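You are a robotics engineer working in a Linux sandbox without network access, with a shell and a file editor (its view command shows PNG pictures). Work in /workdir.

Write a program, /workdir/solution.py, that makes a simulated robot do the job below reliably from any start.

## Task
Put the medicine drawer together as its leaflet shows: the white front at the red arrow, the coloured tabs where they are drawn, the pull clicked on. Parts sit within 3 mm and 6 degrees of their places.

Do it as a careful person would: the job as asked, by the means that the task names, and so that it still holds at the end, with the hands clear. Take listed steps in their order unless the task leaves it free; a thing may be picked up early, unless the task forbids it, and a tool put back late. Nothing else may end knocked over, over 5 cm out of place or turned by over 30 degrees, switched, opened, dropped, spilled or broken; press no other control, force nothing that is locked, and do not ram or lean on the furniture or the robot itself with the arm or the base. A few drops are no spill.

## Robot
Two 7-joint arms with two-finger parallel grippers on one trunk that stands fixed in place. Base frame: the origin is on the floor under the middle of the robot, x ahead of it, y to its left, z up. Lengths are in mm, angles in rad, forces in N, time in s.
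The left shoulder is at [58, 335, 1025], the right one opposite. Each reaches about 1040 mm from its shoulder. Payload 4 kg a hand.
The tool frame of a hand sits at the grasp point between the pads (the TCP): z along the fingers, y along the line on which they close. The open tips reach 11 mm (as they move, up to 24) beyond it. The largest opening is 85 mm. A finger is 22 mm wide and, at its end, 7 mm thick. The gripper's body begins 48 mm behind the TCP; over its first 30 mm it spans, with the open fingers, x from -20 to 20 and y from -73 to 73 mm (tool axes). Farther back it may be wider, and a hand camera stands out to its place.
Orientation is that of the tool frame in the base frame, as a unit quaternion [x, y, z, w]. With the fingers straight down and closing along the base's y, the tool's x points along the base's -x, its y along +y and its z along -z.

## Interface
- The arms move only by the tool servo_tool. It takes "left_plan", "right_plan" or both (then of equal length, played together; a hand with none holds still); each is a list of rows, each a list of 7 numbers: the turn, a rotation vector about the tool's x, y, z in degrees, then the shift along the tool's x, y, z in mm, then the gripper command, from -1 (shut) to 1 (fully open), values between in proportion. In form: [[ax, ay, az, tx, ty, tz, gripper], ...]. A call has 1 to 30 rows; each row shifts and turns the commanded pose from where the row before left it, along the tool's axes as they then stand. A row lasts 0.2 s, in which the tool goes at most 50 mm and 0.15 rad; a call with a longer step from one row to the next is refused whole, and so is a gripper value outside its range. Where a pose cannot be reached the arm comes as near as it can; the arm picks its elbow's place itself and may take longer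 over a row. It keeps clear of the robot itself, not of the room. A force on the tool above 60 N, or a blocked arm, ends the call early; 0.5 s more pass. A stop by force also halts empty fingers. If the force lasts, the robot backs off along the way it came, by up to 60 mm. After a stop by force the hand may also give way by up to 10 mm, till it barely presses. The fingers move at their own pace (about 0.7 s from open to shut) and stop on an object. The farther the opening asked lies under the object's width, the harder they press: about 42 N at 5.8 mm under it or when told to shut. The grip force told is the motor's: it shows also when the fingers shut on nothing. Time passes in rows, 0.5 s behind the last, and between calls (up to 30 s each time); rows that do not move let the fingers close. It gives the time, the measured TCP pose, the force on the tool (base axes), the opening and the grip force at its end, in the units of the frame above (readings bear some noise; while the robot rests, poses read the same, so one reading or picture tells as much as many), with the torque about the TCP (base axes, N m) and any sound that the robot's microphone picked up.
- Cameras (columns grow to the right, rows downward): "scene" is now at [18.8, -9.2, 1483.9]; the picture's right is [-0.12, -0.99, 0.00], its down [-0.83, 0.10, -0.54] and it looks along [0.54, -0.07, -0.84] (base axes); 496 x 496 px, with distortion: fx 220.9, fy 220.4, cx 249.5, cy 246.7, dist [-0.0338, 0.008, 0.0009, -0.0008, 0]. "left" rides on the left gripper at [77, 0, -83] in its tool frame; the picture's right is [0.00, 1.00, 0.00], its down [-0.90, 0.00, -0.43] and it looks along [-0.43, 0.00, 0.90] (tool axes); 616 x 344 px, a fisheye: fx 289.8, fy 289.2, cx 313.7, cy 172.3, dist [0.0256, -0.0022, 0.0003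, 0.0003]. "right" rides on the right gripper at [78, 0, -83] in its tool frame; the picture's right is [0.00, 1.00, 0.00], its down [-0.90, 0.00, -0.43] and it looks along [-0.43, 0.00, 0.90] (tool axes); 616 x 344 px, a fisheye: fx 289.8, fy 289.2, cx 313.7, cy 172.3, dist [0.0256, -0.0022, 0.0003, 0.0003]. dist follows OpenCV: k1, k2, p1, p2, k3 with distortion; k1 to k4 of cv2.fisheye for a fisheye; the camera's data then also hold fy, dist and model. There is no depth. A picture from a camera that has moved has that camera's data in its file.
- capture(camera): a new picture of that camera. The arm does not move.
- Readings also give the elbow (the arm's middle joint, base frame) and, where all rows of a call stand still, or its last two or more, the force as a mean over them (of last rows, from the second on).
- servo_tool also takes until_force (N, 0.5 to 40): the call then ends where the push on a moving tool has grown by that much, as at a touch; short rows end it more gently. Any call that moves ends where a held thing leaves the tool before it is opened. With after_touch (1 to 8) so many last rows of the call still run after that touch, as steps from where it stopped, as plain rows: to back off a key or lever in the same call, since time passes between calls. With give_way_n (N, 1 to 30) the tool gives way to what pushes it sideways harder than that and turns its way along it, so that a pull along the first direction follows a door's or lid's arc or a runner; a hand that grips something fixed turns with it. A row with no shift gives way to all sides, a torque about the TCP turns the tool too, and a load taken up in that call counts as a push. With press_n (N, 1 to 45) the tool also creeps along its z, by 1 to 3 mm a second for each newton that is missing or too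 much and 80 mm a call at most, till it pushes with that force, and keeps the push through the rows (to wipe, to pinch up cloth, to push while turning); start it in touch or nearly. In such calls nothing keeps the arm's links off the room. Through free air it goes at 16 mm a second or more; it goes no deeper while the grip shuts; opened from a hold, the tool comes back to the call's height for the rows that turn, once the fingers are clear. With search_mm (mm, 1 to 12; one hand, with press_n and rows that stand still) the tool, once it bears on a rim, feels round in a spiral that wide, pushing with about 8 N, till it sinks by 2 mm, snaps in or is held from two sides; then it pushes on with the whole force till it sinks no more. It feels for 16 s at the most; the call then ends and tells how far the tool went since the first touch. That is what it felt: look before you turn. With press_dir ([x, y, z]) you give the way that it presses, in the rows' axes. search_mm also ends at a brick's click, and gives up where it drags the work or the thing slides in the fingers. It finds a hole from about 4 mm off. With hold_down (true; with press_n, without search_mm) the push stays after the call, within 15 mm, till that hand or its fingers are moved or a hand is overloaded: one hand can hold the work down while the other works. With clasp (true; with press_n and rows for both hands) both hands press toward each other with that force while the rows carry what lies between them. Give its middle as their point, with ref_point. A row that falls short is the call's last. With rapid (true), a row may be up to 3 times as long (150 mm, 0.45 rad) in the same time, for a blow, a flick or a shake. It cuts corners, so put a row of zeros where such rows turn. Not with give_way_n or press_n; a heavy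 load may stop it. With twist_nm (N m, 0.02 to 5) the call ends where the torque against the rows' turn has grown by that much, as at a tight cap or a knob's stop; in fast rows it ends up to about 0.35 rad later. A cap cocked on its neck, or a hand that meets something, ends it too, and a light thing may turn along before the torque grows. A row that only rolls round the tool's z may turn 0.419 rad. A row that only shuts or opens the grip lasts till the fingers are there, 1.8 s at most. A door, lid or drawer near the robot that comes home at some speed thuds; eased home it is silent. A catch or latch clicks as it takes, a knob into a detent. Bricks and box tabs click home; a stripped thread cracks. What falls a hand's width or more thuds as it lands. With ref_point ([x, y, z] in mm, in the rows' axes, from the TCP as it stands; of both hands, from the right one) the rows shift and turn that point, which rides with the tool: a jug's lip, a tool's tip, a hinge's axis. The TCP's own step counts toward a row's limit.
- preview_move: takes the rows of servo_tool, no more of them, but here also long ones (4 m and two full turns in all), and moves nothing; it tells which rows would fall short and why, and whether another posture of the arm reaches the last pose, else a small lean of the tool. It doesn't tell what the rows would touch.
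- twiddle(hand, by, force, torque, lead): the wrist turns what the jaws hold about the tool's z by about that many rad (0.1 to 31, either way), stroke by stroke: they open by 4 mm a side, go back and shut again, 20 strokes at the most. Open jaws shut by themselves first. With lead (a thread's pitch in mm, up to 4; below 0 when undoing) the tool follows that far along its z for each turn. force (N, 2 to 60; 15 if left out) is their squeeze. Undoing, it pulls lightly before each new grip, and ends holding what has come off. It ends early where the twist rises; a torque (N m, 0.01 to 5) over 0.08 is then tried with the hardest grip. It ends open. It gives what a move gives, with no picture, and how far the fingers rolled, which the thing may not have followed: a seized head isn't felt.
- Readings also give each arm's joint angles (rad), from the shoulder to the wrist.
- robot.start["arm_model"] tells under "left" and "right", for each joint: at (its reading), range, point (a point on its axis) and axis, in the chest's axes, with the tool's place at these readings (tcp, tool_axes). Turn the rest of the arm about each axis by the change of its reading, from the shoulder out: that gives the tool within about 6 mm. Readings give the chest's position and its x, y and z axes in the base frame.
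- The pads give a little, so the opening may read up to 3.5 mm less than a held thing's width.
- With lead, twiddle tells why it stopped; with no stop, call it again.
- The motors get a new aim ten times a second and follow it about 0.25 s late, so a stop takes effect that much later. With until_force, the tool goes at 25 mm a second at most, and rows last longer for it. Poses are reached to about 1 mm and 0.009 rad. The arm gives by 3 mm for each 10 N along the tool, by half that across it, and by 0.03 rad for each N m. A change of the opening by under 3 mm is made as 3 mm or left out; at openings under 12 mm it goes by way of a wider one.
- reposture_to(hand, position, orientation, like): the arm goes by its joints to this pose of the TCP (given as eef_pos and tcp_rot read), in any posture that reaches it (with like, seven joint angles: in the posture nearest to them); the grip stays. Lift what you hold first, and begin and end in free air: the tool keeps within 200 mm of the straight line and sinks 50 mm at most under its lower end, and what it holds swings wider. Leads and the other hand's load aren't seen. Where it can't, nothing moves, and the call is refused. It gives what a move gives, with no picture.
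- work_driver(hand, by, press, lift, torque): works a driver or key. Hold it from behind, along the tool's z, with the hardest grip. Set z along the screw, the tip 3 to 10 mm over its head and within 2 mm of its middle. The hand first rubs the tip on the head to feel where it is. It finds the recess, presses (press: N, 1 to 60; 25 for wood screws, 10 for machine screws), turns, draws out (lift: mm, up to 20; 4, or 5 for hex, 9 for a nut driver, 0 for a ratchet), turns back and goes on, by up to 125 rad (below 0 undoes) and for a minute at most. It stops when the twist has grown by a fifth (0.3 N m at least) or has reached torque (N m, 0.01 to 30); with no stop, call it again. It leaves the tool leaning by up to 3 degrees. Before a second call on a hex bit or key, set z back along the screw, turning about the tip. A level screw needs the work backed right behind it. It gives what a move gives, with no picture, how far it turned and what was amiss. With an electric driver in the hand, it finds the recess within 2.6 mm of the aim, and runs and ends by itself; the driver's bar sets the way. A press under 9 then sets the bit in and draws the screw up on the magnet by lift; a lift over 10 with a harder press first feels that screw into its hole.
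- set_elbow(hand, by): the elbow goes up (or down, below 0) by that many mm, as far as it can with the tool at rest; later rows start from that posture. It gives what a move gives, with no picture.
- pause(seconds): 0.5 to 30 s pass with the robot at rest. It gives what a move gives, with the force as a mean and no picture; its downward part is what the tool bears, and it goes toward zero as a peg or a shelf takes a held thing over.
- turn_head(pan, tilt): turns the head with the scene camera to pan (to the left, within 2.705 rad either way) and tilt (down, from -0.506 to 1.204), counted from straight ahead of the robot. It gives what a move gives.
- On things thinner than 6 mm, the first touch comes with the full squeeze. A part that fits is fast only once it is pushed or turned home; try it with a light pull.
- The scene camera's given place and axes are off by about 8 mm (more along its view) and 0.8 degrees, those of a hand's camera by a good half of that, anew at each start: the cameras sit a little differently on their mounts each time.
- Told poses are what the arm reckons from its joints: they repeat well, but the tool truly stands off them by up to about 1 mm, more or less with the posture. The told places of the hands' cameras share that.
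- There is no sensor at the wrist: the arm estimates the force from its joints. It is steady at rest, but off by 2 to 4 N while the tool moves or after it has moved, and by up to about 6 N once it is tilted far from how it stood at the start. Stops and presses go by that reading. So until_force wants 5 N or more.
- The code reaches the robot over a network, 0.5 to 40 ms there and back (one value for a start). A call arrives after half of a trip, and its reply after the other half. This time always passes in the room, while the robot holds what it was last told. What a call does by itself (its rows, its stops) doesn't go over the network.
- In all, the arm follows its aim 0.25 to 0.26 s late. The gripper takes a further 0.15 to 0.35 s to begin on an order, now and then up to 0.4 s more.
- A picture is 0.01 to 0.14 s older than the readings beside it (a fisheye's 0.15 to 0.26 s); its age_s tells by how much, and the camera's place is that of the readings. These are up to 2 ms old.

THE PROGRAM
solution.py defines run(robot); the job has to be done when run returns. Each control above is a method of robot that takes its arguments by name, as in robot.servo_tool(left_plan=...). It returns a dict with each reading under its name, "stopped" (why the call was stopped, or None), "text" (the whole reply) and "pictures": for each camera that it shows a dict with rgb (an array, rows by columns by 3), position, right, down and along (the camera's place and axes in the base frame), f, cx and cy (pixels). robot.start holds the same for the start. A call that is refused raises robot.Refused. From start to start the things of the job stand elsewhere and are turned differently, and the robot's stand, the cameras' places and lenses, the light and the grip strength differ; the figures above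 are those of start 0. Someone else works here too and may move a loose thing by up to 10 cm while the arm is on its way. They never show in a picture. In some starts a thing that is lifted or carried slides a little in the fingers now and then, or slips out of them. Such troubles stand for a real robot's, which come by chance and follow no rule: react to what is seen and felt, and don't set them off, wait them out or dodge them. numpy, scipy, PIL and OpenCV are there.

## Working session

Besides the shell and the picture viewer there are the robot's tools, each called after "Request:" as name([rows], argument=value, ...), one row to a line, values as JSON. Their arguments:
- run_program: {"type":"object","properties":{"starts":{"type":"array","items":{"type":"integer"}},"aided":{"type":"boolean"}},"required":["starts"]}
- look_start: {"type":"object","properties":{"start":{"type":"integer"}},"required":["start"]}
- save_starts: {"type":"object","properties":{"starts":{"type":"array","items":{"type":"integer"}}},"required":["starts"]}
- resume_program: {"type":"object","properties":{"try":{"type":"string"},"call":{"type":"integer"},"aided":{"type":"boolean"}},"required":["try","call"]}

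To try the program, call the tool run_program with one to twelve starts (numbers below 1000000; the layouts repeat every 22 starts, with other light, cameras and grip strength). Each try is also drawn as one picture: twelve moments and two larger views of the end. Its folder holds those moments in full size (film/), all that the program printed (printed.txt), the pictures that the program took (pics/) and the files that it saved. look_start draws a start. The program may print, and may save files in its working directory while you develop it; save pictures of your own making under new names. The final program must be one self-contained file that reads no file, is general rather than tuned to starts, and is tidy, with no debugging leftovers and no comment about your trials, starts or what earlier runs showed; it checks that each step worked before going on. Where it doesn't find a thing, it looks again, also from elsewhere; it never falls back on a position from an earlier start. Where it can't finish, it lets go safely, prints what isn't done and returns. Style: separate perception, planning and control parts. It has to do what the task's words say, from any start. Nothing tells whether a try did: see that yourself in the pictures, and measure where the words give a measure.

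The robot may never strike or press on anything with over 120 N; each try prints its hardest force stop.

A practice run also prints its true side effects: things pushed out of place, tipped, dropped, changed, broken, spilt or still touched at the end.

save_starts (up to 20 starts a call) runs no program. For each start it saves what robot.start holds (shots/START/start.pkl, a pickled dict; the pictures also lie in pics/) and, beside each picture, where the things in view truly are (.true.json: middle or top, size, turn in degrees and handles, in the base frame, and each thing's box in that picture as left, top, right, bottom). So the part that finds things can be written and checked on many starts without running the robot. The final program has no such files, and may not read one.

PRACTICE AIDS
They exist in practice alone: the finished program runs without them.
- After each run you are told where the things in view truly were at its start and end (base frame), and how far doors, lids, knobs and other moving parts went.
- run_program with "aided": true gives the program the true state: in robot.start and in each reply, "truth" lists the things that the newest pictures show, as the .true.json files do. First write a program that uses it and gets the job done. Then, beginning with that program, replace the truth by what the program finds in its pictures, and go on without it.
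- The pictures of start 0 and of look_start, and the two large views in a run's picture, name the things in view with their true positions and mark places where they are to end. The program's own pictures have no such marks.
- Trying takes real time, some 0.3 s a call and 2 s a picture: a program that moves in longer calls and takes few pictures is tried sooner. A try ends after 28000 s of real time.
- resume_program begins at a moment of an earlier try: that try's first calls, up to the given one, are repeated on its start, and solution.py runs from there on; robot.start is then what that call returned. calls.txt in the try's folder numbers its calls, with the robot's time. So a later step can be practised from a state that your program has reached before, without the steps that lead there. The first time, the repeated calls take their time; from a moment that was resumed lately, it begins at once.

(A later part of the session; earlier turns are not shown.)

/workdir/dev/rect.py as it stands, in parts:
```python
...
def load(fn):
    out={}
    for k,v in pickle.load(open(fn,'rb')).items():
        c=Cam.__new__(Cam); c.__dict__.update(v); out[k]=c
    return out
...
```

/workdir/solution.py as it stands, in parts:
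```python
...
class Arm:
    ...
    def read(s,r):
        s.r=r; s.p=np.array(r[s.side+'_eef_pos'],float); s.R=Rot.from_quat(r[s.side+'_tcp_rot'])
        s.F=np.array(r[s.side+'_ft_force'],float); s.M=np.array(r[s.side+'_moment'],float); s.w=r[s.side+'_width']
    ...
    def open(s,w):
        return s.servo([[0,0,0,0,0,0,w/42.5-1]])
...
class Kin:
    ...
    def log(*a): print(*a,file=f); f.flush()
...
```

View /workdir/pics/a.png

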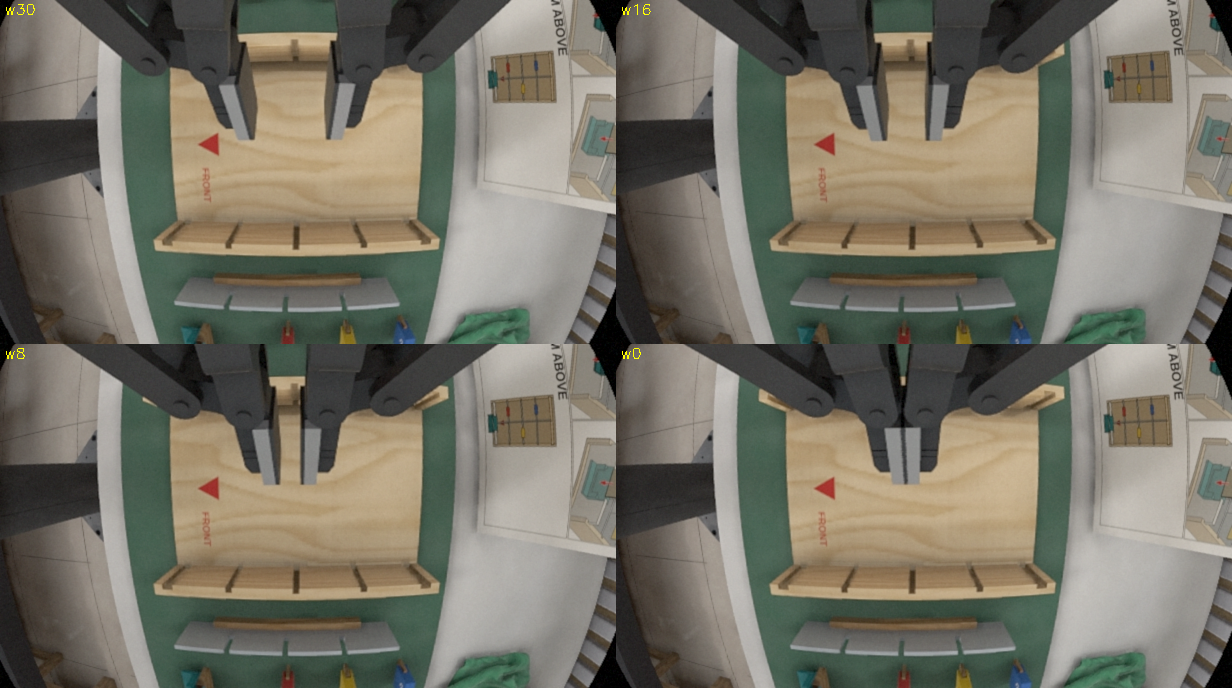

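```bash
mkdir -p /workdir/src; cd /workdir
cat > src/10_geometry.py <<'EOF'
"""Puts the medicine drawer together in the order of its leaflet.

One hand holds a part over its place while both hand cameras measure how it
stands to its grooves; then it is lowered by feel, let go and looked at again.
Lengths are in mm, angles in degrees, poses are 4 x 4 matrices in the base frame.
"""
import cv2
import numpy as np
from scipy.spatial import cKDTree
from scipy.spatial.transform import Rotation

# ----------------------------------------------------------------------------
# Geometry
# ----------------------------------------------------------------------------
X, Y, Z = np.eye(3)


def turn(vector):
    """Rotation matrix of a rotation vector in degrees."""
    return cv2.Rodrigues(np.radians(np.asarray(vector, float)))[0]


def turn_vector(R):
    return np.degrees(Rotation.from_matrix(R).as_rotvec())


def pose(position=(0, 0, 0), R=None):
    T = np.eye(4)
    T[:3, 3] = position
    if R is not None:
        T[:3, :3] = R
    return T


def inverse(T):
    return pose(-T[:3, :3].T @ T[:3, 3], T[:3, :3].T)


def carry(T, points):
    return np.asarray(points, float) @ T[:3, :3].T + T[:3, 3]


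def motion(step):
    """Pose of a shift step[:3] and a turn step[3:]."""
    return pose(step[:3], turn(step[3:]))


def difference(A, B):
    """The step, in the axes of A, that takes pose A to pose B."""
    D = inverse(A) @ B
    return np.r_[D[:3, 3], turn_vector(D[:3, :3])]


def shifted(T, shift):
    return pose(shift) @ T


def turned_about(T, point, vector):
    R = turn(vector)
    return pose(point - R @ point, R) @ T


def unit(v):
    return v / (np.linalg.norm(v, axis=-1, keepdims=True) + 1e-12)


def box(x0, x1, y0, y1, z0, z1):
    return np.sort([[x0, y0, z0], [x1, y1, z1]], axis=0).astype(float)


def hidden_by(boxes, eye, points):
    """Which points have one of the boxes between themselves and the eye."""
    ray = points - eye
    length = np.linalg.norm(ray, axis=1, keepdims=True)
    enter, leave = 0.0, 1 - 0.3 / length
    for axis in range(3):
        along = np.where(np.abs(ray[:, axis]) < 1e-9, 1e-9, ray[:, axis])[:, None]
        a = (boxes[:, 0, axis] - eye[axis]) / along
        b = (boxes[:, 1, axis] - eye[axis]) / along
        enter = np.maximum(enter, np.minimum(a, b))
        leave = np.minimum(leave, np.maximum(a, b))
    return (enter < leave - 1e-6).any(axis=1)


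class Shape:
    """A union of boxes, with points sampled along its edges."""

    def __init__(self, boxes, pitch=2.5):
        self.boxes = np.array(boxes)
        self.low, self.high = self.boxes[:, 0].min(0), self.boxes[:, 1].max(0)
        self.middle = (self.low + self.high) / 2
        pick = np.array(list(np.ndindex(2, 2, 2)))
        self.corners = self.boxes[:, pick, np.arange(3)]
        edges = np.vstack([self._edge(corners, axis, sides, pitch) for corners in self.boxes
                           for axis in range(3) for sides in np.ndindex(2, 2)])
        self.points, self.directions = edges[:, :3], edges[:, 3:]

    def contains(self, points):
        points = points[:, None]
        return ((points > self.boxes[:, 0]) & (points < self.boxes[:, 1])).all(2).any(1)

    def _edge(self, corners, axis, sides, pitch):
        """Samples on one edge of a box, leaving out where it is only a seam."""
        a, b = (axis + 1) % 3, (axis + 2) % 3
        length = corners[1, axis] - corners[0, axis]
        count = int(np.clip(round(length / pitch), 1, 70))
        points = np.zeros((count, 3))
        points[:, axis] = corners[0, axis] + (np.arange(count) + 0.5) * length / count
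        points[:, a], points[:, b] = corners[sides[0], a], corners[sides[1], b]
        nudge = 0.05 * np.eye(3)
        filled = sum(self.contains(points + i * nudge[a] + j * nudge[b]).astype(int)
                     for i in (-1, 1) for j in (-1, 1))
        points = points[filled % 2 == 1]
        return np.c_[points, np.tile(np.eye(3)[axis], (len(points), 1))]


class Body:
    """A shape and where it is believed to be."""

    def __init__(self, name, shape, T):
        self.name, self.shape, self.T = name, shape, T

    @property
    def middle(self):
        return carry(self.T, self.shape.middle)

    @property
    def corners(self):
        return carry(self.T, self.shape.corners.reshape(-1, 3))


EOF
cat > src/20_kit.py <<'EOF'
# ----------------------------------------------------------------------------
# The kit: shapes of its pieces and what the leaflet shows
# ----------------------------------------------------------------------------
# The kit's frame lies on the board under the carcass's middle, x toward the
# drawer's back. A part's frame lies in the middle of its lower edge, x along
# its thickness, y along its length, z up.
FLOOR, RIM = 5.0, 55.0
PLAY = 0.4
GROOVES = ((-100, 4), (-50, 2), (0, 2), (50, 2), (100, 4))     # place, half thickness


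def spans(start, end, gaps):
    """What is left of a stretch when grooves (place, half thickness) are cut from it."""
    cuts = [c + s * (half + PLAY) for c, half in gaps for s in (-1, 1)]
    return np.reshape([start, *cuts, end], (-1, 2))


def carcass_boxes():
    boxes = [box(-112, 112, -79, 79, 0, FLOOR)]
    for s in (-1, 1):
        boxes.append(box(-112, 112, s * 74, s * 79, FLOOR, RIM))
        boxes += [box(a, b, s * 70, s * 74, FLOOR, RIM) for a, b in spans(-112, 112, GROOVES)]
    return boxes


def wall_boxes(inward):
    """The front or back up to 50 mm, with the groove on its inner face."""
    return ([box(-4 * inward, inward, -73.6, 73.6, 0, 50)]
            + [box(inward, 4 * inward, a, b, 0, 50) for a, b in spans(-73.6, 73.6, [(0, 2)])])


def both_sides(x0, x1, y0, y1, z0, z1):
    return [box(x0, x1, y0, y1, z0, z1), box(x0, x1, -y0, -y1, z0, z1)]


def rails(x, y, half_thickness, half_length):
    inner = half_thickness + PLAY
    return [box(x + s * inner, x + s * (inner + 7.5), y - half_length, y + half_length, 0, 10)
            for s in (-1, 1)]


def board_boxes():
    boxes = [box(-170, 150, -310, 310, -11, 0)]
    for x, half in ((-130, 4), (-70, 4), (-10, 2), (50, 2), (110, 2)):
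        boxes += rails(x, 205, half, 53)
    boxes += [box(-81, 61, -135 + s * 2.4, -135 + s * 9.9, 0, 10) for s in (-1, 1)]
    boxes += rails(-20, -268, 1, 18)
    return boxes


CARCASS = Shape(carcass_boxes())
BOARD = Shape(board_boxes(), pitch=5)
BACK = Shape(wall_boxes(-1))
FRONT = Shape(wall_boxes(1) + both_sides(-4, 4, 25, 73.6, 50, 70))
SHORT = Shape([box(-2, 2, -73.6, 73.6, 23, 46)] + both_sides(-2, 2, 2.4, 73.6, 0, 23))
LONG = Shape([box(-2, 2, -98.6, 98.6, 0, 23)]
             + [box(-2, 2, a, b, 23, 46) for a, b in spans(-98.6, 98.6, GROOVES[1:4])])
TAB = Shape([box(-5.5, 5.5, -15, 15, 18, 32), box(-5.5, -2.4, -15, 15, 0, 18),
             box(2.4, 5.5, -15, 15, 0, 18)], pitch=1.5)
PULL = Shape([box(-7.3, -4.3, -31, 31, 0, 40), box(4.3, 7.3, -31, 31, 16, 40),
              box(-4.3, 4.3, -24.6, 24.6, 20, 40), box(-27.7, -7.3, -31, 31, 0, 4)]
             + both_sides(-13, -7.3, 25.4, 31, 4, 24), pitch=1.5)
PLATE = Shape([box(-1, 1, -25, 25, 0, 36)], pitch=1.5)

LENGTHWISE = turn(90 * Z)
STANDS = {
    "back": (BACK, pose((-70, 205, 0))),
    "front": (FRONT, pose((-130, 205, 0))),
    "long divider": (LONG, pose((-10, -135, 0), LENGTHWISE)),
    "near short divider": (SHORT, pose((-10, 205, 0))),
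    "middle short divider": (SHORT, pose((50, 205, 0))),
    "far short divider": (SHORT, pose((110, 205, 0))),
    "blue tab": (TAB, pose((110, -200, 8))),
    "yellow tab": (TAB, pose((50, -200, 8))),
    "red tab": (TAB, pose((-10, -200, 8))),
    "pull": (PULL, pose((-100, -225, 8))),
    "name plate": (PLATE, pose((-20, -268, 0))),
}


def kit_shape():
    """Board, carcass and the parts that stand fast in their stands, as one shape."""
    boxes = [*BOARD.boxes, *CARCASS.boxes]
    for shape, home in STANDS.values():
        if shape is not PULL:
            boxes += list(np.sort(carry(home, shape.boxes), axis=1))
    return Shape(boxes, pitch=5)


EOF
cat > src/30_perception.py <<'EOF'
# ----------------------------------------------------------------------------
# Perception
# ----------------------------------------------------------------------------
class View:
    """A picture with its lens and its camera's pose."""

    def __init__(self, picture, name, mount=None, hands=()):
        self.name = name
        self.rgb = picture["rgb"].astype(np.float32)
        self.smooth = cv2.GaussianBlur(self.rgb, (0, 0), 0.7)
        axes = np.array([picture["right"], picture["down"], picture["along"]], float).T
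        self.told = pose(picture["position"], Rotation.from_matrix(axes).as_matrix())
        self.mount = np.eye(4) if mount is None else mount      # the camera's error on its hand
        self.error = np.eye(4)                                  # the arm's error at this pose
        self.focal = np.array([picture["f"], picture.get("fy", picture["f"])])
        self.centre = np.array([picture["cx"], picture["cy"]])
        self.dist = np.array(picture["dist"], float)
        self.fisheye = picture.get("model") == "fisheye"
        self.hands = list(hands)                                # (boxes, pose) that may hide things

    @property
    def T(self):
        return self.told @ self.mount @ self.error

    def pixels(self, local):
        """Pixels of points given in the camera's frame."""
        k = self.dist
        xy = local[..., :2]
        if self.fisheye:
            r = np.linalg.norm(xy, axis=-1, keepdims=True) + 1e-9
            t = np.arctan2(r, local[..., 2:])
            t2 = t * t
            xy = xy / r * t * (1 + t2 * (k[0] + t2 * (k[1] + t2 * (k[2] + t2 * k[3]))))
        else:
            xy = xy / np.maximum(local[..., 2:], 1.0)
            r2 = np.minimum((xy * xy).sum(-1, keepdims=True), 4.0)
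            tangent = k[[3, 2]]
            xy = (xy * (1 + r2 * (k[0] + r2 * (k[1] + r2 * k[4])))
                  + 2 * xy * (xy @ tangent)[..., None] + r2 * tangent)
        return xy * self.focal + self.centre

    def project(self, points):
        return self.pixels(carry(inverse(self.T), points))

    def inside(self, pixels, margin=5):
        size = np.array(self.rgb.shape[1::-1])
        return ((pixels > margin) & (pixels < size - 1 - margin)).all(-1)

    def sample(self, pixels, image=None):
        """Colours at an array of pixels with two leading axes."""
        pixels = pixels.astype(np.float32)
        return cv2.remap(self.smooth if image is None else image, pixels[..., 0], pixels[..., 1],
                         cv2.INTER_LINEAR, borderMode=cv2.BORDER_REPLICATE)

    def sees(self, points, bodies=()):
        """Which points lie in the picture and are not hidden by a hand or body."""
        eye = self.T[:3, 3]
        seen = self.inside(self.project(points)) & ((points - eye) @ self.T[:3, 2] > 10)
        for boxes, T in self.hands + [(b.shape.boxes, b.T) for b in bodies]:
            index, back = np.flatnonzero(seen), inverse(T)
            seen[index[hidden_by(boxes, carry(back, eye), carry(back, points[index]))]] = False
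        return seen


class Edges:
    """The edge samples of one body that one view shows."""

    def __init__(self, view, body, bodies):
        self.view, self.body = view, body
        seen = view.sees(carry(body.T, body.shape.points), bodies)
        self.points, self.directions = body.shape.points[seen], body.shape.directions[seen]

    def keep(self, which):
        self.points, self.directions = self.points[which], self.directions[which]

    def locate(self):
        """Pixels of the samples, and the edges' normals there."""
        T = inverse(self.view.T) @ self.body.T
        pixels = self.view.pixels(carry(T, self.points))
        along = unit(self.view.pixels(carry(T, self.points + 0.5 * self.directions)) - pixels)
        return pixels, np.c_[-along[:, 1], along[:, 0]]

    def profiles(self, reach):
        """How fast the colour changes across each edge, every half pixel up to reach."""
        pixels, normals = self.locate()
        offsets = np.arange(-reach - 1, reach + 1.01, 0.5)
        line = pixels[:, None] + offsets[:, None] * normals[:, None]
        along = 1.2 * np.c_[normals[:, 1], -normals[:, 0]][:, None]
        colour = sum(self.view.sample(line + s * along) for s in (-1, 0, 1)) / 3
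        change = np.linalg.norm(colour[:, 2:] - colour[:, :-2], axis=2)
        return offsets[1:-1], change

    def match(self, reach):
        """Finds in the picture the edge that belongs to each sample."""
        pixels, self.normals = self.locate()
        offsets, change = self.profiles(reach)
        inner = change[:, 1:-1]
        peaks = (inner >= change[:, :-2]) & (inner > change[:, 2:])
        score = peaks * np.sqrt(inner) * np.exp(-(offsets[1:-1] / reach) ** 2)
        i, j = np.arange(len(pixels)), score.argmax(1) + 1
        a, b, c = change[i, j - 1], change[i, j], change[i, j + 1]
        found = score.max(1) > 0
        self.offsets = np.where(found, offsets[j] + 0.25 * (a - c) / np.minimum(a - 2 * b + c, -1e-6), reach)
        self.targets = pixels + self.offsets[:, None] * self.normals
        self.weights = found * np.clip((b - 3) / 12, 0, 1)

    def slopes(self):
        """Misses in pixels, and their slopes by a step of the camera and of the body."""
        T = inverse(self.view.T) @ self.body.T
        local = carry(T, self.points)
        pixels = self.view.pixels(local)
        g = np.stack([((self.view.pixels(local + 0.01 * e) - pixels) * self.normals).sum(1) / 0.01
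                      for e in np.eye(3)], axis=1)
        g_body = g @ T[:3, :3]
        by_camera = -np.c_[g, np.radians(np.cross(local, g))]
        by_body = np.c_[g_body, np.radians(np.cross(self.points, g_body))]
        return ((pixels - self.targets) * self.normals).sum(1), by_camera, by_body


def visible_edges(view, bodies, apart=2.2):
    """Edges of all bodies in a view, without those that run too close to another."""
    sets = [e for e in (Edges(view, body, bodies) for body in bodies) if len(e.points)]
    if not sets:
        return []
    pixels, normals = (np.vstack(v) for v in zip(*(e.locate() for e in sets)))
    i, j = cKDTree(pixels).query_pairs(apart + 3, output_type="ndarray").T
    gap = np.abs(((pixels[i] - pixels[j]) * normals[i]).sum(1))
    crowded = (gap > 0.4) & (gap < apart) & (np.abs((normals[i] * normals[j]).sum(1)) > 0.9)
    free = np.ones(len(pixels), bool)
    free[i[crowded]] = free[j[crowded]] = False
    for e, which in zip(sets, np.split(free, np.cumsum([len(e.points) for e in sets]))):
        e.keep(which)
    return [e for e in sets if len(e.points)]


class Unknown:
    """A pose that a fit may change in place, held to its first value by a spread."""

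    def __init__(self, T, spread):
        self.T, self.first = T, T.copy()
        self.stiffness = 1 / np.square(np.asarray(spread, float))


ARM_ERROR = (0.8, 0.8, 0.8, 0.2, 0.2, 0.2)
MOUNT_ERROR = (6, 6, 6, 0.6, 0.6, 0.6)
PIXEL_NOISE = 0.6


def fit(views, bodies, free, reaches=(3, 2, 1.5, 1.5), arm_error=ARM_ERROR, mounts=False):
    """Moves the cameras and the free bodies {body: spread} till the edges meet the pictures."""
    unknowns = {}
    for body, spread in free.items():
        body.T = body.T.copy()
        unknowns[body] = Unknown(body.T, spread)
    for view in views:
        unknowns[view] = Unknown(view.error, arm_error)
        unknowns[view].first = np.eye(4)
        if mounts:
            unknowns[view.name] = Unknown(view.mount, MOUNT_ERROR)
    column = {key: slice(6 * i, 6 * i + 6) for i, key in enumerate(unknowns)}
    size = 6 * len(unknowns)
    for reach in reaches:
        sets = [e for view in views for e in visible_edges(view, bodies)]
        for e in sets:
            e.match(reach)
        for scale in (reach / 2, reach / 3, reach / 4):
            H, g = np.zeros((size, size)), np.zeros(size)
            for key, unknown in unknowns.items():
                H[column[key], column[key]] = np.diag(unknown.stiffness)
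                g[column[key]] = unknown.stiffness * difference(unknown.first, unknown.T)
            for e in sets:
                miss, by_camera, by_body = e.slopes()
                J = np.zeros((len(miss), size))
                for key, slope in ((e.view, by_camera), (e.view.name, by_camera), (e.body, by_body)):
                    if key in column:
                        J[:, column[key]] = slope
                weight = e.weights / (1 + (miss / scale) ** 2) / PIXEL_NOISE ** 2
                H += J.T @ (J * weight[:, None])
                g += J.T @ (weight * miss)
            step = -np.linalg.solve(H, g)
            for key, unknown in unknowns.items():
                unknown.T[:] = unknown.T @ motion(step[column[key]])


def support(views, body, bodies):
    """The share of a body's visible edges that the pictures confirm."""
    hits = [np.zeros(0)]
    for view in views:
        for e in visible_edges(view, bodies):
            if e.body is body:
                e.match(2)
                hits.append((np.abs(e.offsets) < 0.8) * e.weights)
    hits = np.concatenate(hits)
    return hits.sum() / max(len(hits), 20)


def best_step(sets, steps, moves_camera=False):
    """Of many small steps of a body or camera, the one that puts the edges on most contrast."""
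    score = np.zeros(len(steps))
    for e in sets:
        e.match(1)
        slope = e.slopes()[1 if moves_camera else 2]
        shifts = slope @ steps.T
        reach = int(np.ceil(min(np.abs(shifts).max(), 60))) + 1
        offsets, change = e.profiles(reach)
        index = np.clip(np.rint((shifts - offsets[0]) * 2).astype(int), 0, len(offsets) - 1)
        score += np.take_along_axis(np.sqrt(np.minimum(change, 40)), index, axis=1).sum(0)
    return steps[score.argmax()]


def grid(ranges):
    """All steps with the given (reach, spacing) on some of the six axes."""
    axes = [np.arange(-r[0], r[0] + 1e-6, r[1]) if r else [0.0] for r in map(ranges.get, range(6))]
    return np.stack(np.meshgrid(*axes), axis=-1).reshape(-1, 6)


def plan_picture(view, frame, xs, ys):
    """The view's colours on a grid in the x-y plane of a frame, and where it shows them."""
    points = carry(frame, np.stack(np.meshgrid(xs, ys, [0.0], indexing="ij"), axis=-1)[:, :, 0])
    pixels = view.project(points)
    return view.sample(pixels), view.inside(pixels, 1)


def find_board(view):
    """The kit's rough pose from the head camera: a green board with a pale carcass on it."""
    cell, best = 6.0, (0.0, None)
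    xs, ys = np.arange(-210, 190, cell), np.arange(-350, 350, cell)
    u, v = np.meshgrid(xs, ys, indexing="ij")
    template = ((np.abs(u + 10) < 160) & (np.abs(v) < 310)).astype(np.float32)
    template[(np.abs(u - 15) < 125) & (np.abs(v) < 82)] = 0
    template[(u > -140) & (np.abs(v - 205) < 75)] *= 0.35
    wide_x, wide_y = np.arange(-500, 500, cell), np.arange(-900, 900, cell)
    for height in np.arange(630, 880, 30):
        for yaw in np.arange(-30, 31, 5):
            frame = pose((700, 0, height), turn(yaw * Z))
            colour, shown = plan_picture(view, frame, wide_x, wide_y)
            red, green, _ = np.moveaxis(colour + 1, -1, 0)
            greenness = (np.clip(np.log(green / red) / 0.3, 0, 1) * shown).astype(np.float32)
            scores = cv2.matchTemplate(greenness, template, cv2.TM_CCOEFF_NORMED)
            i, j = np.unravel_index(scores.argmax(), scores.shape)
            if scores[i, j] > best[0]:
                best = scores[i, j], frame @ pose((wide_x[i] - xs[0], wide_y[j] - ys[0], 0))
    return best


EOF
cat > dev/test_board.py <<'EOF'
import glob,pickle,json,time
for f in sorted(glob.glob('src/[123]*.py')): exec(open(f).read())
np.set_printoptions(precision=1,suppress=True,linewidth=150)
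KIT=kit_shape(); print(len(KIT.points))
for s in range(20):
    d=pickle.load(open(f'shots/{s}/start.pkl','rb')); t0=time.time()
    b=[t for t in json.load(open(f'shots/{s}/pics/000_scene.true.json'))['things']+json.load(open(f'shots/{s}/pics/000_right.true.json'))['things'] if t['name']=='long divider'][0]['centre'][1]+135
    v=View(d['pictures']['scene'],'scene'); sc,T=find_board(v); true=pose((690,b,751))
    k=Body('kit',KIT,T); fit([v],[k],{k:(30,30,30,.01,.01,5)},reaches=(5,4,3,2,2),arm_error=(5,5,5,.8,.8,.8))
    print(s,round(float(sc),2),difference(true,T),difference(true,k.T),round(support([v],k,[k]),2),round(time.time()-t0,1))
EOF
python3 dev/test_board.py
```

```text
4544
0 0.75 [14. 12. -1.  0.  0.  0.] [ 2.7  4.3 -6.   0.  -0.   0. ] 0.81 1.2
1 0.76 [-22.   0.  29.   0.   0.   0.] [-4.2 -4.5 15.   0.   0.   0.4] 0.85 1.1
2 0.76 [ 2.  0. -1.  0.  0.  0.] [14.6 -0.5 -5.6 -0.   0.  -0.1] 0.82 1.2
3 0.77 [  2. -18.  -1.   0.   0.   0.] [ 20.  -12.4  -6.8  -0.    0.   -1.2] 0.82 1.0
4 0.74 [ 8.  0. -1.  0.  0.  0.] [-3.3 -0.7  4.9  0.  -0.   0.1] 0.85 1.2
5 1.0 [305.2 436.2 119.    0.    0.   -5. ] [360.2 478.3 105.3  -0.    0.  -10.1] 0.17 1.0
6 0.75 [ 2. 20. -1.  0.  0.  0.] [ 4.4 17.8  8.1 -0.   0.   0.7] 0.79 1.2
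7 0.73 [ 8.  0. -1.  0.  0.  0.] [21.9 -0.6 -3.8  0.   0.  -0.2] 0.91 1.0
8 0.73 [-10.  18.  -1.   0.   0.   0.] [ 9.8 10.7 -0.9  0.   0.  -0.5] 0.87 1.2
9 0.74 [ 2. -8. -1.  0.  0.  0.] [ 4.9 -1.7 -4.5 -0.   0.   0.1] 0.85 1.0
10 0.72 [-10.   6.  -1.   0.   0.   0.] [-0.3  2.2  7.9  0.   0.  -0.1] 0.88 1.2
11 1.0 [317.2 485.1  59.    0.    0.   -5. ] [341.6 489.5  12.8   0.   -0.   -0.3] 0.3 1.0
12 0.75 [ 8. -6. -1.  0.  0.  0.] [ 8.9 -7.7 -2.8  0.  -0.  -0.6] 0.86 1.2
13 1.0 [170.7 578.  119.    0.    0.   15. ] [140.3 569.5 157.4  -0.    0.   13. ] 0.26 1.0
14 0.76 [-10. -18.  -1.   0.   0.   0.] [11.4 -5.  -3.  -0.   0.  -0.5] 0.9 1.2
15 0.78 [-4.  2. -1.  0.  0.  0.] [-4.2  2.   0.8  0.   0.   0.1] 0.88 1.0
16 0.75 [  2. -12.  -1.   0.   0.   0.] [  4.6 -26.4 -13.9   0.   -0.    1.4] 0.67 1.2
17 0.76 [-10.   4.  -1.   0.   0.   0.] [ 2.7 -1.6  3.7  0.   0.  -0.6] 0.78 1.0
18 0.76 [ -4. -12.  -1.   0.   0.   0.] [ 0.2 -3.2  0.2 -0.   0.  -0.4] 0.87 1.2
19 1.0 [397.6 437.3  29.    0.    0.  -15. ] [372.8 447.7  80.1  -0.    0.  -19.7] 0.15 1.0
```

```bash
cd /workdir; python3 - <<'EOF'
s=open('src/30_perception.py').read()
s=s.replace("""    template[(u > -140) & (np.abs(v - 205) < 75)] *= 0.35
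""","""    template[(u > -140) & (np.abs(v - 205) < 75)] *= 0.35
    template = (template - template.mean()) / (template.var() * template.size)
""").replace("cv2.TM_CCOEFF_NORMED","cv2.TM_CCORR")
open('src/30_perception.py','w').write(s)
EOF
cat > src/40_control.py <<'EOF'
# ----------------------------------------------------------------------------
# Control
# ----------------------------------------------------------------------------
OPEN = 85.0
TIP = 24.0                               # how far shut fingers reach beyond the TCP
WRIST = 309.5                            # from the wrist's centre to the TCP
REACH = 731.0                            # from the shoulder to the wrist's centre
CAMERA = np.array([77.5, 0, -83])
CAMERA_SLANT = 25.5


class Trouble(Exception):
    """A step did not work."""


def hand_axes(heading, tilt=0.0):
    """Fingers down, the camera's side toward heading, the fingers swung that way by tilt."""
    return turn(heading * Z) @ turn(-tilt * Y) @ np.diag([1.0, -1.0, -1.0])


def heading_and_swing(R):
    """Splits a hand's axes into a heading and the swing that takes it off the vertical."""
    axis = np.cross(-Z, R[:, 2])
    swing = unit(axis) * np.degrees(np.arctan2(np.linalg.norm(axis), -R[2, 2]))
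    side = turn(-swing) @ R[:, 0]
    return np.degrees(np.arctan2(side[1], side[0])), swing


def nearest_angle(angle, near):
    return near + (angle - near + 180) % 360 - 180


def hand_boxes(width, with_camera):
    """The hand's outline in its tool frame, a little generous."""
    a = width / 2
    ahead = 13.3 * (1 - (width / OPEN) ** 2)
    boxes = (both_sides(-12, 12, a - 0.3, a + 9, ahead - 30, ahead + 12)
             + both_sides(-12, 12, a, a + 16, ahead - 30, ahead + 8)
             + both_sides(-21, 21, max(a - 28, 0), a + 18, -75, ahead - 25)
             + both_sides(-15, 15, a, a + 35, -75, ahead - 31)
             + [box(-16, 16, -70, 70, -100, -50), box(-46, 46, -46, 46, -330, -85)])
    if with_camera:
        boxes.append(box(45, 105, -62, 62, -130, -70))
    return np.array(boxes)


class Arm:
    """One arm, moved along straight lines between poses of its TCP."""

    def __init__(self, rig, name):
        self.rig, self.name = rig, name
        self.side = 1 if name == "left" else -1
        model = rig.readings["arm_model"][name]
        chest = pose(rig.readings["chest position"], np.array(rig.readings["chest axes"], float).T)
        self.shoulder = carry(chest, [*model["point"][0][:2], model["point"][1][2]])
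        self.mount = np.eye(4)
        self.opening = OPEN

    def read(self, key):
        return np.array(self.rig.readings[f"{self.name}_{key}"], float)

    @property
    def T(self):
        return pose(self.read("eef_pos"), Rotation.from_quat(self.read("tcp_rot")).as_matrix())

    @property
    def width(self):
        return float(self.read("width"))

    def to_wrist(self, T):
        return carry(T, -WRIST * Z) - self.shoulder

    def azimuth(self, T):
        x, y, _ = self.to_wrist(T)
        return np.degrees(np.arctan2(y, x))

    def stretch(self, T):
        return np.linalg.norm(self.to_wrist(T))

    def within_reach(self, T, limit=REACH - 6):
        """The pose, leaned about its TCP as little as it takes to be reached."""
        for _ in range(90):
            if self.stretch(T) <= limit:
                break
            axis = unit(np.cross(T[:3, 2], T[:3, 3] - self.shoulder))
            T = turned_about(T, T[:3, 3], 0.5 * axis)
        return T

    def path(self, targets, step):
        """Poses a row apart from here through the targets; the wrist never rolls past its end."""
        poses = [self.T]
        near = self.azimuth(poses[0]) - self.side * np.degrees(self.read("joint angles")[6])
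        for target in targets:
            start = poses[-1]
            (h0, s0), (h1, s1) = heading_and_swing(start[:3, :3]), heading_and_swing(target[:3, :3])
            h0 = nearest_angle(h0, near)
            h1 = nearest_angle(h1, h0)
            if abs(h1 - h0) > 15:
                h1 = nearest_angle(h1, self.azimuth(target))
            shift = target[:3, 3] - start[:3, 3]
            angle = np.hypot(abs(h1 - h0) * 1.1, np.linalg.norm(s1 - s0) * 1.2)
            count = int(max(1, np.ceil(np.linalg.norm(shift) / step), np.ceil(angle / 7)))
            for t in np.arange(1, count + 1) / count:
                R = turn(s0 + t * (s1 - s0)) @ hand_axes(h0 + t * (h1 - h0))
                poses.append(pose(start[:3, 3] + t * shift, R))
            near = h1
        return poses

    def row(self, step=np.zeros(6)):
        return [float(v) for v in (*step[3:], *step[:3], 2 * self.opening / OPEN - 1)]

    def rows(self, targets, step=40.0, rest=0):
        poses = self.path(targets, step)
        return [self.row(difference(a, b)) for a, b in zip(poses, poses[1:])] + [self.row()] * rest

    def move(self, *targets, step=40.0, rest=0, **options):
        """Goes through the targets; returns why it was stopped, if it was."""
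        return self.rig.play({self: self.rows(targets, step, rest)}, **options)

    def travel(self, *targets, step=40.0, rest=0):
        """A move through free air, which has to arrive."""
        for _ in range(3):
            stopped = self.move(*targets, step=step, rest=rest)
            if stopped and "force" in stopped:
                raise Trouble(f"the {self.name} hand was stopped: {stopped}")
            if self.is_at(targets[-1], 4, 2):
                return
            targets = targets[-1:]
        raise Trouble(f"the {self.name} hand does not get to its place")

    def is_at(self, T, distance, angle):
        miss = difference(self.T, T)
        return np.linalg.norm(miss[:3]) < distance and np.linalg.norm(miss[3:]) < angle

    def settle(self, T, close=0.2, tries=4):
        """Gets the hand's readings onto a pose; a small hop gets over the servo's dead band."""
        for _ in range(tries):
            miss = T[:3, 3] - self.T[:3, 3]
            if np.linalg.norm(miss[:2]) < close and self.is_at(T, 0.8, 0.25):
                break
            self.move(shifted(T, 2 * Z), T, step=15)

    def grip(self, opening):
        """Sets the fingers and waits till they stand."""
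        self.opening = float(np.clip(opening, 0, OPEN))
        self.rig.play({self: [self.row()] * 2})

    def press(self, direction, force, steps, **options):
        """Plays steps (in the tool's axes) while pushing along a direction of the base frame."""
        way = [float(v) for v in self.T[:3, :3].T @ direction]
        rows = [self.row(s) for s in steps]
        return self.rig.play({self: rows}, press_n=float(force), press_dir=way, **options)


class Rig:
    """The robot: its two arms, its cameras and its latest readings."""

    def __init__(self, robot):
        self.robot, self.readings = robot, dict(robot.start)
        self.left, self.right = Arm(self, "left"), Arm(self, "right")
        self.arms = (self.left, self.right)
        self.heard = ""

    def other(self, arm):
        return self.right if arm is self.left else self.left

    def call(self, name, **arguments):
        reply = getattr(self.robot, name)(**arguments)
        self.readings.update(reply)
        return reply

    def play(self, plans, **options):
        """Plays the rows {arm: rows} together; returns why they were stopped, if they were."""
        length = max(len(rows) for rows in plans.values())
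        plans = {arm: rows + [arm.row()] * (length - len(rows)) for arm, rows in plans.items()}
        for first in range(0, length, 30):
            rows = {f"{arm.name}_plan": rows[first:first + 30] for arm, rows in plans.items()}
            reply = self.call("servo_tool", **rows, **options)
            self.heard += reply["text"]
            if reply["stopped"]:
                return str(reply["stopped"])
        return None

    def travel(self, routes, step=40.0, rest=0):
        """Moves the arms {arm: targets} together through free air."""
        stopped = self.play({arm: arm.rows(targets, step, rest) for arm, targets in routes.items()})
        if stopped and "force" in stopped:
            raise Trouble(f"a hand was stopped: {stopped}")
        for arm, targets in routes.items():
            if not arm.is_at(targets[-1], 4, 2):
                arm.travel(targets[-1], step=step, rest=rest)

    def look(self, arm=None):
        """A view from an arm's camera, or from the head's."""
        name = arm.name if arm else "scene"
        picture = self.call("capture", camera=name)["pictures"][name]
        hands = [(hand_boxes(a.width, a is not arm), a.T) for a in self.arms]
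        return View(picture, name, arm.mount if arm else None, hands)


EOF
cat > src/50_plan.py <<'EOF'
# ----------------------------------------------------------------------------
# Planning
# ----------------------------------------------------------------------------
def camera_pose(eye, R):
    """The TCP's pose that puts the hand's camera at eye."""
    return pose(eye - R @ CAMERA, R)


def overhead(point, height, heading=0.0):
    """A pose from which the hand's camera looks straight down at a point."""
    return camera_pose(point + height * Z, hand_axes(heading, CAMERA_SLANT))


def watching(point, across, along, scale=1.0):
    """A pose for the idle hand to watch a point: off to one side (across) and one end (along)."""
    heading = np.degrees(np.arctan2(-along[1], -along[0]))
    R = turn(20 * np.cross(across, Z)) @ hand_axes(heading, 38)
    return camera_pose(point + scale * (140 * across + 60 * along + 165 * Z), R)


def face_grasp(along, height, tilt, side):
    """The TCP in a part's frame when the fingers pinch its faces, the wrist toward side."""
    return pose((0, side * along, height), hand_axes(-90 * side, tilt))


EOF
cat > src/60_task.py <<'EOF'
# ----------------------------------------------------------------------------
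# The job
# ----------------------------------------------------------------------------
FLAT = 0.01
IN_STAND = (0.5, 3, 0.3, 0.2, 2, 0.4)
IN_HAND = (1.0, 4, 4, 4, 0.4, 0.4)
SEATED = (0.3, 0.3, 0.15, 0.1, 0.4, 0.2)


class Job:
    def __init__(self, robot):
        self.rig = Rig(robot)
        self.parts = {}
        self.board = self.carcass = None

    @property
    def bodies(self):
        return [self.board, self.carcass, *self.parts.values()]

    def parked(self, arm):
        T = pose((470, arm.side * 430, 1030), hand_axes(-45 * arm.side, 25))
        return T

    def survey(self):
        rig = self.rig
        rig.travel({arm: [self.parked(arm)] for arm in rig.arms})
        rig.call("turn_head", pan=0.0, tilt=0.85)
        view = rig.look()
        score, T = find_board(view)
        kit = Body("kit", kit_shape(), T)
        fit([view], [kit], {kit: (30, 30, 30, FLAT, FLAT, 5)}, (5, 4, 3, 2), (3, 3, 3, 0.3, 0.3, 0.3))
        note("board", score, kit.T[:3, 3])
        views = []
        stations = [((-70, 160, 0), 340, 0), ((-70, 140, 0), 270, -90), ((-40, 130, 0), 220, 45)]
        for k, ((x, y, z), height, heading) in enumerate(stations):
            rig.travel({arm: [arm.within_reach(overhead(carry(kit.T, (x, arm.side * y, z)), height, arm.side * heading))]
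                        for arm in rig.arms}, rest=2)
            for arm in rig.arms:
                view = rig.look(arm)
                reach = 36 if k == 0 else 14
                view.error[:] = motion(best_step(visible_edges(view, [kit]), grid({0: (reach, 2), 1: (reach, 2), 2: (reach / 2, reach / 4), 5: (1.5, 1.5) if k == 0 else None}), True))
                fit([view], [kit], {}, (5, 4, 3, 2), (30, 30, 30, 2, 2, 2))
                note("view", arm.name, difference(np.eye(4), view.error), support([view], kit, [kit]))
                views.append(view)
            fit(views, [kit], {kit: (30, 30, 30, FLAT, FLAT, 5)}, (2, 2), mounts=True)
            note("kit", difference(np.eye(4), kit.T), [difference(np.eye(4), a.mount) for a in rig.arms])
        show("survey", views, [kit])
        self.board, self.carcass = Body("board", BOARD, kit.T), Body("carcass", CARCASS, kit.T)
        self.parts = {name: Body(name, shape, kit.T @ home) for name, (shape, home) in STANDS.items()}

    def raised(self, arm, T, height):
        return arm.within_reach(shifted(T, max(0, self.board.T[2, 3] + height - T[2, 3]) * Z))

    def pick(self, arm, part, grasp, thickness):
        rig, other = self.rig, self.rig.other(arm)
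        arm.opening = thickness + 22
        above = self.raised(arm, part.T @ grasp, 125)
        rig.travel({arm: [self.raised(arm, arm.T, 150), self.raised(arm, above, 150), above],
                    other: [self.raised(other, other.T, 150), self.parked(other)]}, rest=2)
        view = rig.look(arm)
        fit([view], self.bodies, {part: IN_STAND})
        show("pick", [view], self.bodies)
        seen = view.told @ view.mount @ inverse(view.T)
        T = part.T @ grasp
        T[:3, 3] = carry(seen, T[:3, 3])
        note("pick", part.name, support([view], part, self.bodies), difference(self.board.T @ STANDS[part.name][1], part.T), T[:3, 3] - (part.T @ grasp)[:3, 3])
        foot = part.T[:3, 3]
        while arm.stretch(shifted(T, 12 * Z)) > REACH:
            T = turned_about(T, foot, -0.25 * Y)
        arm.move(arm.within_reach(shifted(T, 28 * Z), REACH))
        stopped = arm.move(T, until_force=10)
        arm.settle(T, 0.4, 2)
        arm.grip(0)
        note("gripped", stopped, arm.width, arm.read("grasp_force"), arm.read("ft_force"), difference(T, arm.T), arm.stretch(T))
        stopped = arm.move(shifted(T, 14 * Z), until_force=20)
        note("lifted", stopped, arm.width, arm.read("ft_force"))

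    def measure(self, arm, part, grasp, parents):
        rig = self.rig
        views = [rig.look(arm), rig.look(rig.other(arm))]
        part.T = arm.T @ grasp
        fixed = [b for b in self.bodies if b is not part]
        fit(views, fixed, {}, (4, 3))
        sets = [e for v in views for e in visible_edges(v, self.bodies) if e.body is part]
        step = best_step(sets, grid({0: (1, 0.5), 1: (5, 0.5), 2: (5, 0.5), 3: (3, 0.5)}))
        part.T = part.T @ motion(step)
        fit(views, self.bodies, {part: IN_HAND, **{p: SEATED for p in parents}}, (2, 2, 1.5))
        note("measure", part.name, [support([v], part, self.bodies) for v in views], difference(arm.T @ grasp, part.T), [difference(np.eye(4), v.error) for v in views])
        show("hover", views, self.bodies)
        return inverse(part.T) @ arm.T

    def insert(self, arm, part, grasp, place, depth, watch, thickness, parents=()):
        rig, other = self.rig, self.rig.other(arm)
        hover = shifted(place() @ grasp, (depth + 5) * Z)
        height = 85 + grasp[2, 3]
        other.opening = 0
        arm.travel(self.raised(arm, arm.T, height), rest=1)
        rig.travel({arm: [self.raised(arm, hover, height), hover], other: [other.within_reach(watch)]}, step=30, rest=2)
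        for attempt in range(4):
            for _ in range(3):
                grasp = self.measure(arm, part, inverse(grasp), parents)
                miss = difference(shifted(place(), (depth + 2) * Z), part.T)
                note("miss", miss)
                entry = shifted(place(), (depth + 2) * Z) @ grasp
                arm.settle(entry)
                note("settled", difference(shifted(place(), (depth + 2) * Z), arm.T @ inverse(grasp)), arm.stretch(entry))
                if np.abs(miss[[0, 1]]).max() < 0.6 and np.abs(miss[3:]).max() < 0.5:
                    break
            stopped = arm.move(shifted(entry, -(depth + 5) * Z), until_force=7)
            gap = difference(place(), arm.T @ inverse(grasp))
            note("down", stopped, gap, arm.read("ft_force"), arm.read("moment"))
            if gap[2] < 2:
                break
            arm.move(shifted(entry, 2 * Z), rest=1)
        arm.grip(thickness + 9)
        part.T = place()
        arm.move(arm.within_reach(shifted(arm.T, 30 * Z), REACH), step=15, rest=2)
        views = [rig.look(arm), rig.look(other)]
        fit(views, self.bodies, {part: (0.5, 0.5, 2, 1, 1, 0.5)})
        show("done", views, self.bodies)
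        note("seated", difference(place(), part.T), support(views, part, self.bodies))

    def assemble(self):
        rig, P = self.rig, self.parts
        K = self.carcass.T
        kx, ky = K[:3, 0], K[:3, 1]

        def plate(name, arm, x, grasp, thickness, parents=()):
            watch = watching(carry(K, (x, 0, RIM + 10)), -kx, -arm.side * ky)
            self.pick(arm, P[name], grasp, thickness)
            self.insert(arm, P[name], grasp, lambda: K @ pose((x, 0, FLOOR)), RIM - FLOOR, watch, thickness, parents)

        arm = rig.left if K[1, 3] > 0 else rig.right
        plate("back", arm, 100, face_grasp(25, 55, 50, arm.side), 8)
        plate("front", rig.left, -100, face_grasp(0, 58, 25, 1), 8)
        grasp = face_grasp(-15, 52, 25, 1)
        self.pick(rig.right, P["long divider"], grasp, 4)
        self.insert(rig.right, P["long divider"], grasp, lambda: K @ pose((0, 0, FLOOR), LENGTHWISE), RIM - FLOOR,
                    watching(carry(K, (0, 0, RIM + 10)), ky, -kx, 1.15), 4, [P["front"], P["back"]])
        plate("near short divider", rig.left, 50, face_grasp(32, 52, 35, 1), 4, [P["long divider"]])
        plate("middle short divider", rig.left, 0, face_grasp(32, 52, 30, 1), 4, [P["long divider"]])
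        plate("far short divider", rig.left, -50, face_grasp(32, 52, 22, 1), 4, [P["long divider"]])


def run(robot):
    job = Job(robot)
    job.survey()
    job.assemble()
EOF
cat > dev/hooks.py <<'EOF'


# ---- dev hooks
import pickle as _pk, traceback as _tb
np.set_printoptions(precision=2, suppress=True, linewidth=220, legacy='1.25')
_st = {'n': 0, 'rig': None}
def _fmt(a):
    if isinstance(a, (float, np.floating)): return '%.2f' % a
    if isinstance(a, (list, tuple)): return '[' + ' '.join(_fmt(b) for b in a) + ']'
    if isinstance(a, np.ndarray): return _fmt([float(b) for b in a.ravel()]) if a.ndim else '%.2f' % a
    return str(a)[:int(300)]
def note(*a):
    with open('log.txt', 'a') as f: print('%6.1f' % (_st['rig'].readings['clock'] if _st['rig'] else 0), *[_fmt(b) for b in a], file=f)
def overlay(view, bodies, s=2):
    im = np.clip((view.rgb[..., ::-1] / 255) ** 0.85 * 255, 0, 255).astype(np.uint8)
    im = cv2.resize(im, None, fx=s, fy=s, interpolation=cv2.INTER_CUBIC)
    for e in visible_edges(view, bodies):
        e.match(2); px, _ = e.locate()
        for p, o, w in zip((px + 0.5) * s - 0.5, e.offsets, e.weights):
            cv2.circle(im, (int(p[0] * 8), int(p[1] * 8)), 5, (255, 0, 255) if abs(o) < 0.8 and w > 0.2 else (0, 0, 255), -1, cv2.LINE_AA, 3)
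    return im
def show(tag, views, bodies):
    _st['n'] += 1
    rec = dict(views=[{k: (v.astype(np.uint8) if k == 'rgb' else v) for k, v in w.__dict__.items() if k != 'smooth'} for w in views], bodies={b.name: b.T for b in bodies})
    _pk.dump(rec, open('v%03d_%s.pkl' % (_st['n'], tag), 'wb')); note('  [v%03d_%s]' % (_st['n'], tag))
_init = Rig.__init__
def _init2(self, robot): _init(self, robot); _st['rig'] = self
Rig.__init__ = _init2
_call = Rig.call
def _call2(self, name, **k):
    r = _call(self, name, **k)
    odd = [l for l in r['text'].split('\n') if not any(l.startswith(p) for p in ('clock', 'left_', 'right_', 'chest', 'head', 'pictures', 'left joints', 'right joints'))]
    if odd: note('    >', name, ' | '.join(odd))
    return r
Rig.call = _call2
_run = run
def run(robot):
    try: _run(robot)
    except Exception: note(_tb.format_exc()[-300:]); print(_tb.format_exc()[-900:])
EOF
cat > dev/build.sh <<'EOF'
#!/bin/bash
cd /workdir; cat src/*.py dev/hooks.py "$@" > solution.py; python3 -m py_compile solution.py
EOF
chmod +x dev/build.sh; dev/build.sh; python3 dev/test_board.py | cut -c1-110 | sed -n '7p;13p;15p;21p;2p'
```

```text
0 0.69 [14. 12. -1.  0.  0.  0.] [ 2.7  4.3 -6.   0.  -0.   0. ] 0.81 1.2
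5 0.63 [ 2. 28. -1.  0.  0.  0.] [ 7.3 19.5  2.5  0.   0.   1.1] 0.84 0.9
11 0.62 [-10.   0.  -1.   0.   0.   0.] [-9.3  7.1  9.9 -0.   0.   0.5] 0.86 1.1
13 0.68 [-4.  6. -1.  0.  0.  0.] [ 4.4  1.1  1.7  0.   0.  -0.5] 0.78 1.1
19 0.57 [14. 18. -1.  0.  0.  0.] [18.8 13.   0.4  0.   0.   0.5] 0.88 1.2
```

Request:
run_program(starts=[0])

```text
start 0: the program ran to its end; ended at 30 s after 14 calls; force stops 0; side effects: none; picture: runs/009_start0/film.png
truly, at the start (base frame, mm): drawer front middle [560.0, 225.0, 786.0], turned -90.0 degrees; drawer back middle [620.0, 225.0, 776.0], turned 90.0 degrees; long divider middle [680.0, -115.0, 774.0], turned 0.0 degrees; short divider middle [680.0, 225.0, 774.0], turned -90.0 degrees; red index tab middle [680.0, -180.0, 775.0], turned -90.0 degrees; short divider middle [800.0, 225.0, 774.0], turned -90.0 degrees; yellow index tab middle [740.0, -180.0, 775.0], turned -90.0 degrees; short divider middle [740.0, 225.0, 774.0], turned -90.0 degrees; blue index tab middle [800.0, -180.0, 775.0], turned -90.0 degrees; name plate middle [670.0, -248.0, 769.0], turned -90.0 degrees; teal pull middle [580.0, -205.0, 779.0], turned -90.0 degrees; plaster pack middle [565.0, 420.0, 748.0], turned -87.0 degrees; gauze pack middle [640.0, 415.0, 748.0], turned -94.0 degrees; ointment pack middle [715.0, 420.0, 748.0], turned -88.0 degrees
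truly, at the end (base frame, mm): drawer front middle [560.0, 225.0, 786.0], turned -90.0 degrees; drawer back middle [620.0, 225.0, 776.0], turned 90.0 degrees; long divider middle [680.0, -115.0, 774.0], turned 0.0 degrees; short divider middle [680.0, 225.0, 774.0], turned -90.0 degrees; red index tab middle [680.0, -180.0, 775.0], turned -90.0 degrees; short divider middle [800.0, 225.0, 774.0], turned -90.0 degrees; yellow index tab middle [740.0, -180.0, 775.0], turned -90.0 degrees; short divider middle [740.0, 225.0, 774.0], turned -90.0 degrees; blue index tab middle [800.0, -180.0, 775.0], turned -90.0 degrees; name plate middle [670.0, -248.0, 769.0], turned -90.0 degrees; teal pull middle [580.0, -205.0, 779.0], turned -90.0 degrees; medicine drawer carcass middle [690.0, 20.0, 778.0], turned -90.0 degrees; drawer parts board middle [680.0, 20.0, 760.0], turned -90.0 degrees; gauze pack middle [640.0, 415.0, 748.0], turned -94.0 degrees; plaster pack middle [565.0, 420.0, 748.0], turned -87.0 degrees; ointment pack middle [715.0, 420.0, 748.0], turned -88.0 degrees
Traceback (most recent call last):
  File "solution.py", line 877, in run
    try: _run(robot)
         ~~~~^^^^^^^
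  File "solution.py", line 838, in run
    job.survey()
    ~~~~~~~~~~^^
  File "solution.py", line 727, in survey
    rig.travel({arm: [arm.within_reach(overhead(carry(kit.T, (x, arm.side * y, z)), height, arm.side * heading))]
    ~~~~~~~~~~^^^^^^^^^^^^^^^^^^^^^^^^^^^^^^^^^^^^^^^^^^^^^^^^^^^^^^^^^^^^^^^^^^^^^^^^^^^^^^^^^^^^^^^^^^^^^^^^^^^
  File "solution.py", line 657, in travel
    arm.travel(targets[-1], step=step, rest=rest)
    ~~~~~~~~~~^^^^^^^^^^^^^^^^^^^^^^^^^^^^^^^^^^^
  File "solution.py", line 595, in travel
    raise Trouble(f"the {self.name} hand does not get to its place")
<run_path>.Trouble: the left hand does not get to its place
```

```bash
cd /workdir; D=$(ls -d runs/* | tail -1); cut -c1-260 $D/log.txt | head -90
```

```text
   9.4     > capture taken
   9.4 board 0.71 [698.45 26.04 749.68]
  13.6     > capture taken
  13.6 view left [-11.56 -7.31 3.72 -0.31 -0.34 0.26] 0.85
  13.6     > capture taken
  13.6 view right [-9.33 -0.33 -1.40 -0.38 -0.01 -0.10] 0.86
  13.6 kit [694.71 16.02 750.80 0.00 -0.00 0.11] [[-1.31 -3.04 2.56 -0.28 -0.31 0.08] [0.89 2.89 -2.51 -0.34 -0.01 -0.24]]
  20.0     > capture taken
  20.0 view left [-8.64 0.70 0.02 0.18 0.05 0.10] 0.83
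  20.0     > capture taken
  20.0 view right [0.30 8.27 -0.27 -0.13 -0.13 0.06] 0.85
  20.0 kit [690.18 20.02 750.74 0.00 -0.00 0.13] [[-5.26 1.48 2.63 -0.22 -0.31 0.11] [-3.03 7.44 -2.58 -0.39 -0.09 -0.25]]
  24.9     > servo_tool stops so far: 1 | stopped in row 21 (left hand): the arm was blocked (arm near the other arm); the commanded pose is now the measured one
  29.0     > servo_tool left hand out of reach, approached as far as the arm can: row 3 (row 3: the arm would meet the other arm; short by 2.0 mm and 0.052 rad) | stops so far: 1
  29.7     > servo_tool left hand out of reach, approached as far as the arm can: row 1 (row 1: the arm would meet the other arm; short by 3.0 mm and 0.07 rad) | stops so far: 1
  30.4     > servo_tool left hand out of reach, approached as far as the arm can: row 1 (row 1: the arm would meet the other arm; short by 3.0 mm and 0.07 rad) | stops so far: 1
  30.4 ion.py", line 657, in travel
    arm.travel(targets[-1], step=step, rest=rest)
    ~~~~~~~~~~^^^^^^^^^^^^^^^^^^^^^^^^^^^^^^^^^^^
  File "solution.py", line 595, in travel
    raise Trouble(f"the {self.name} hand does not get to its place")
<run_path>.Trouble: the left hand does not get to its place
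```

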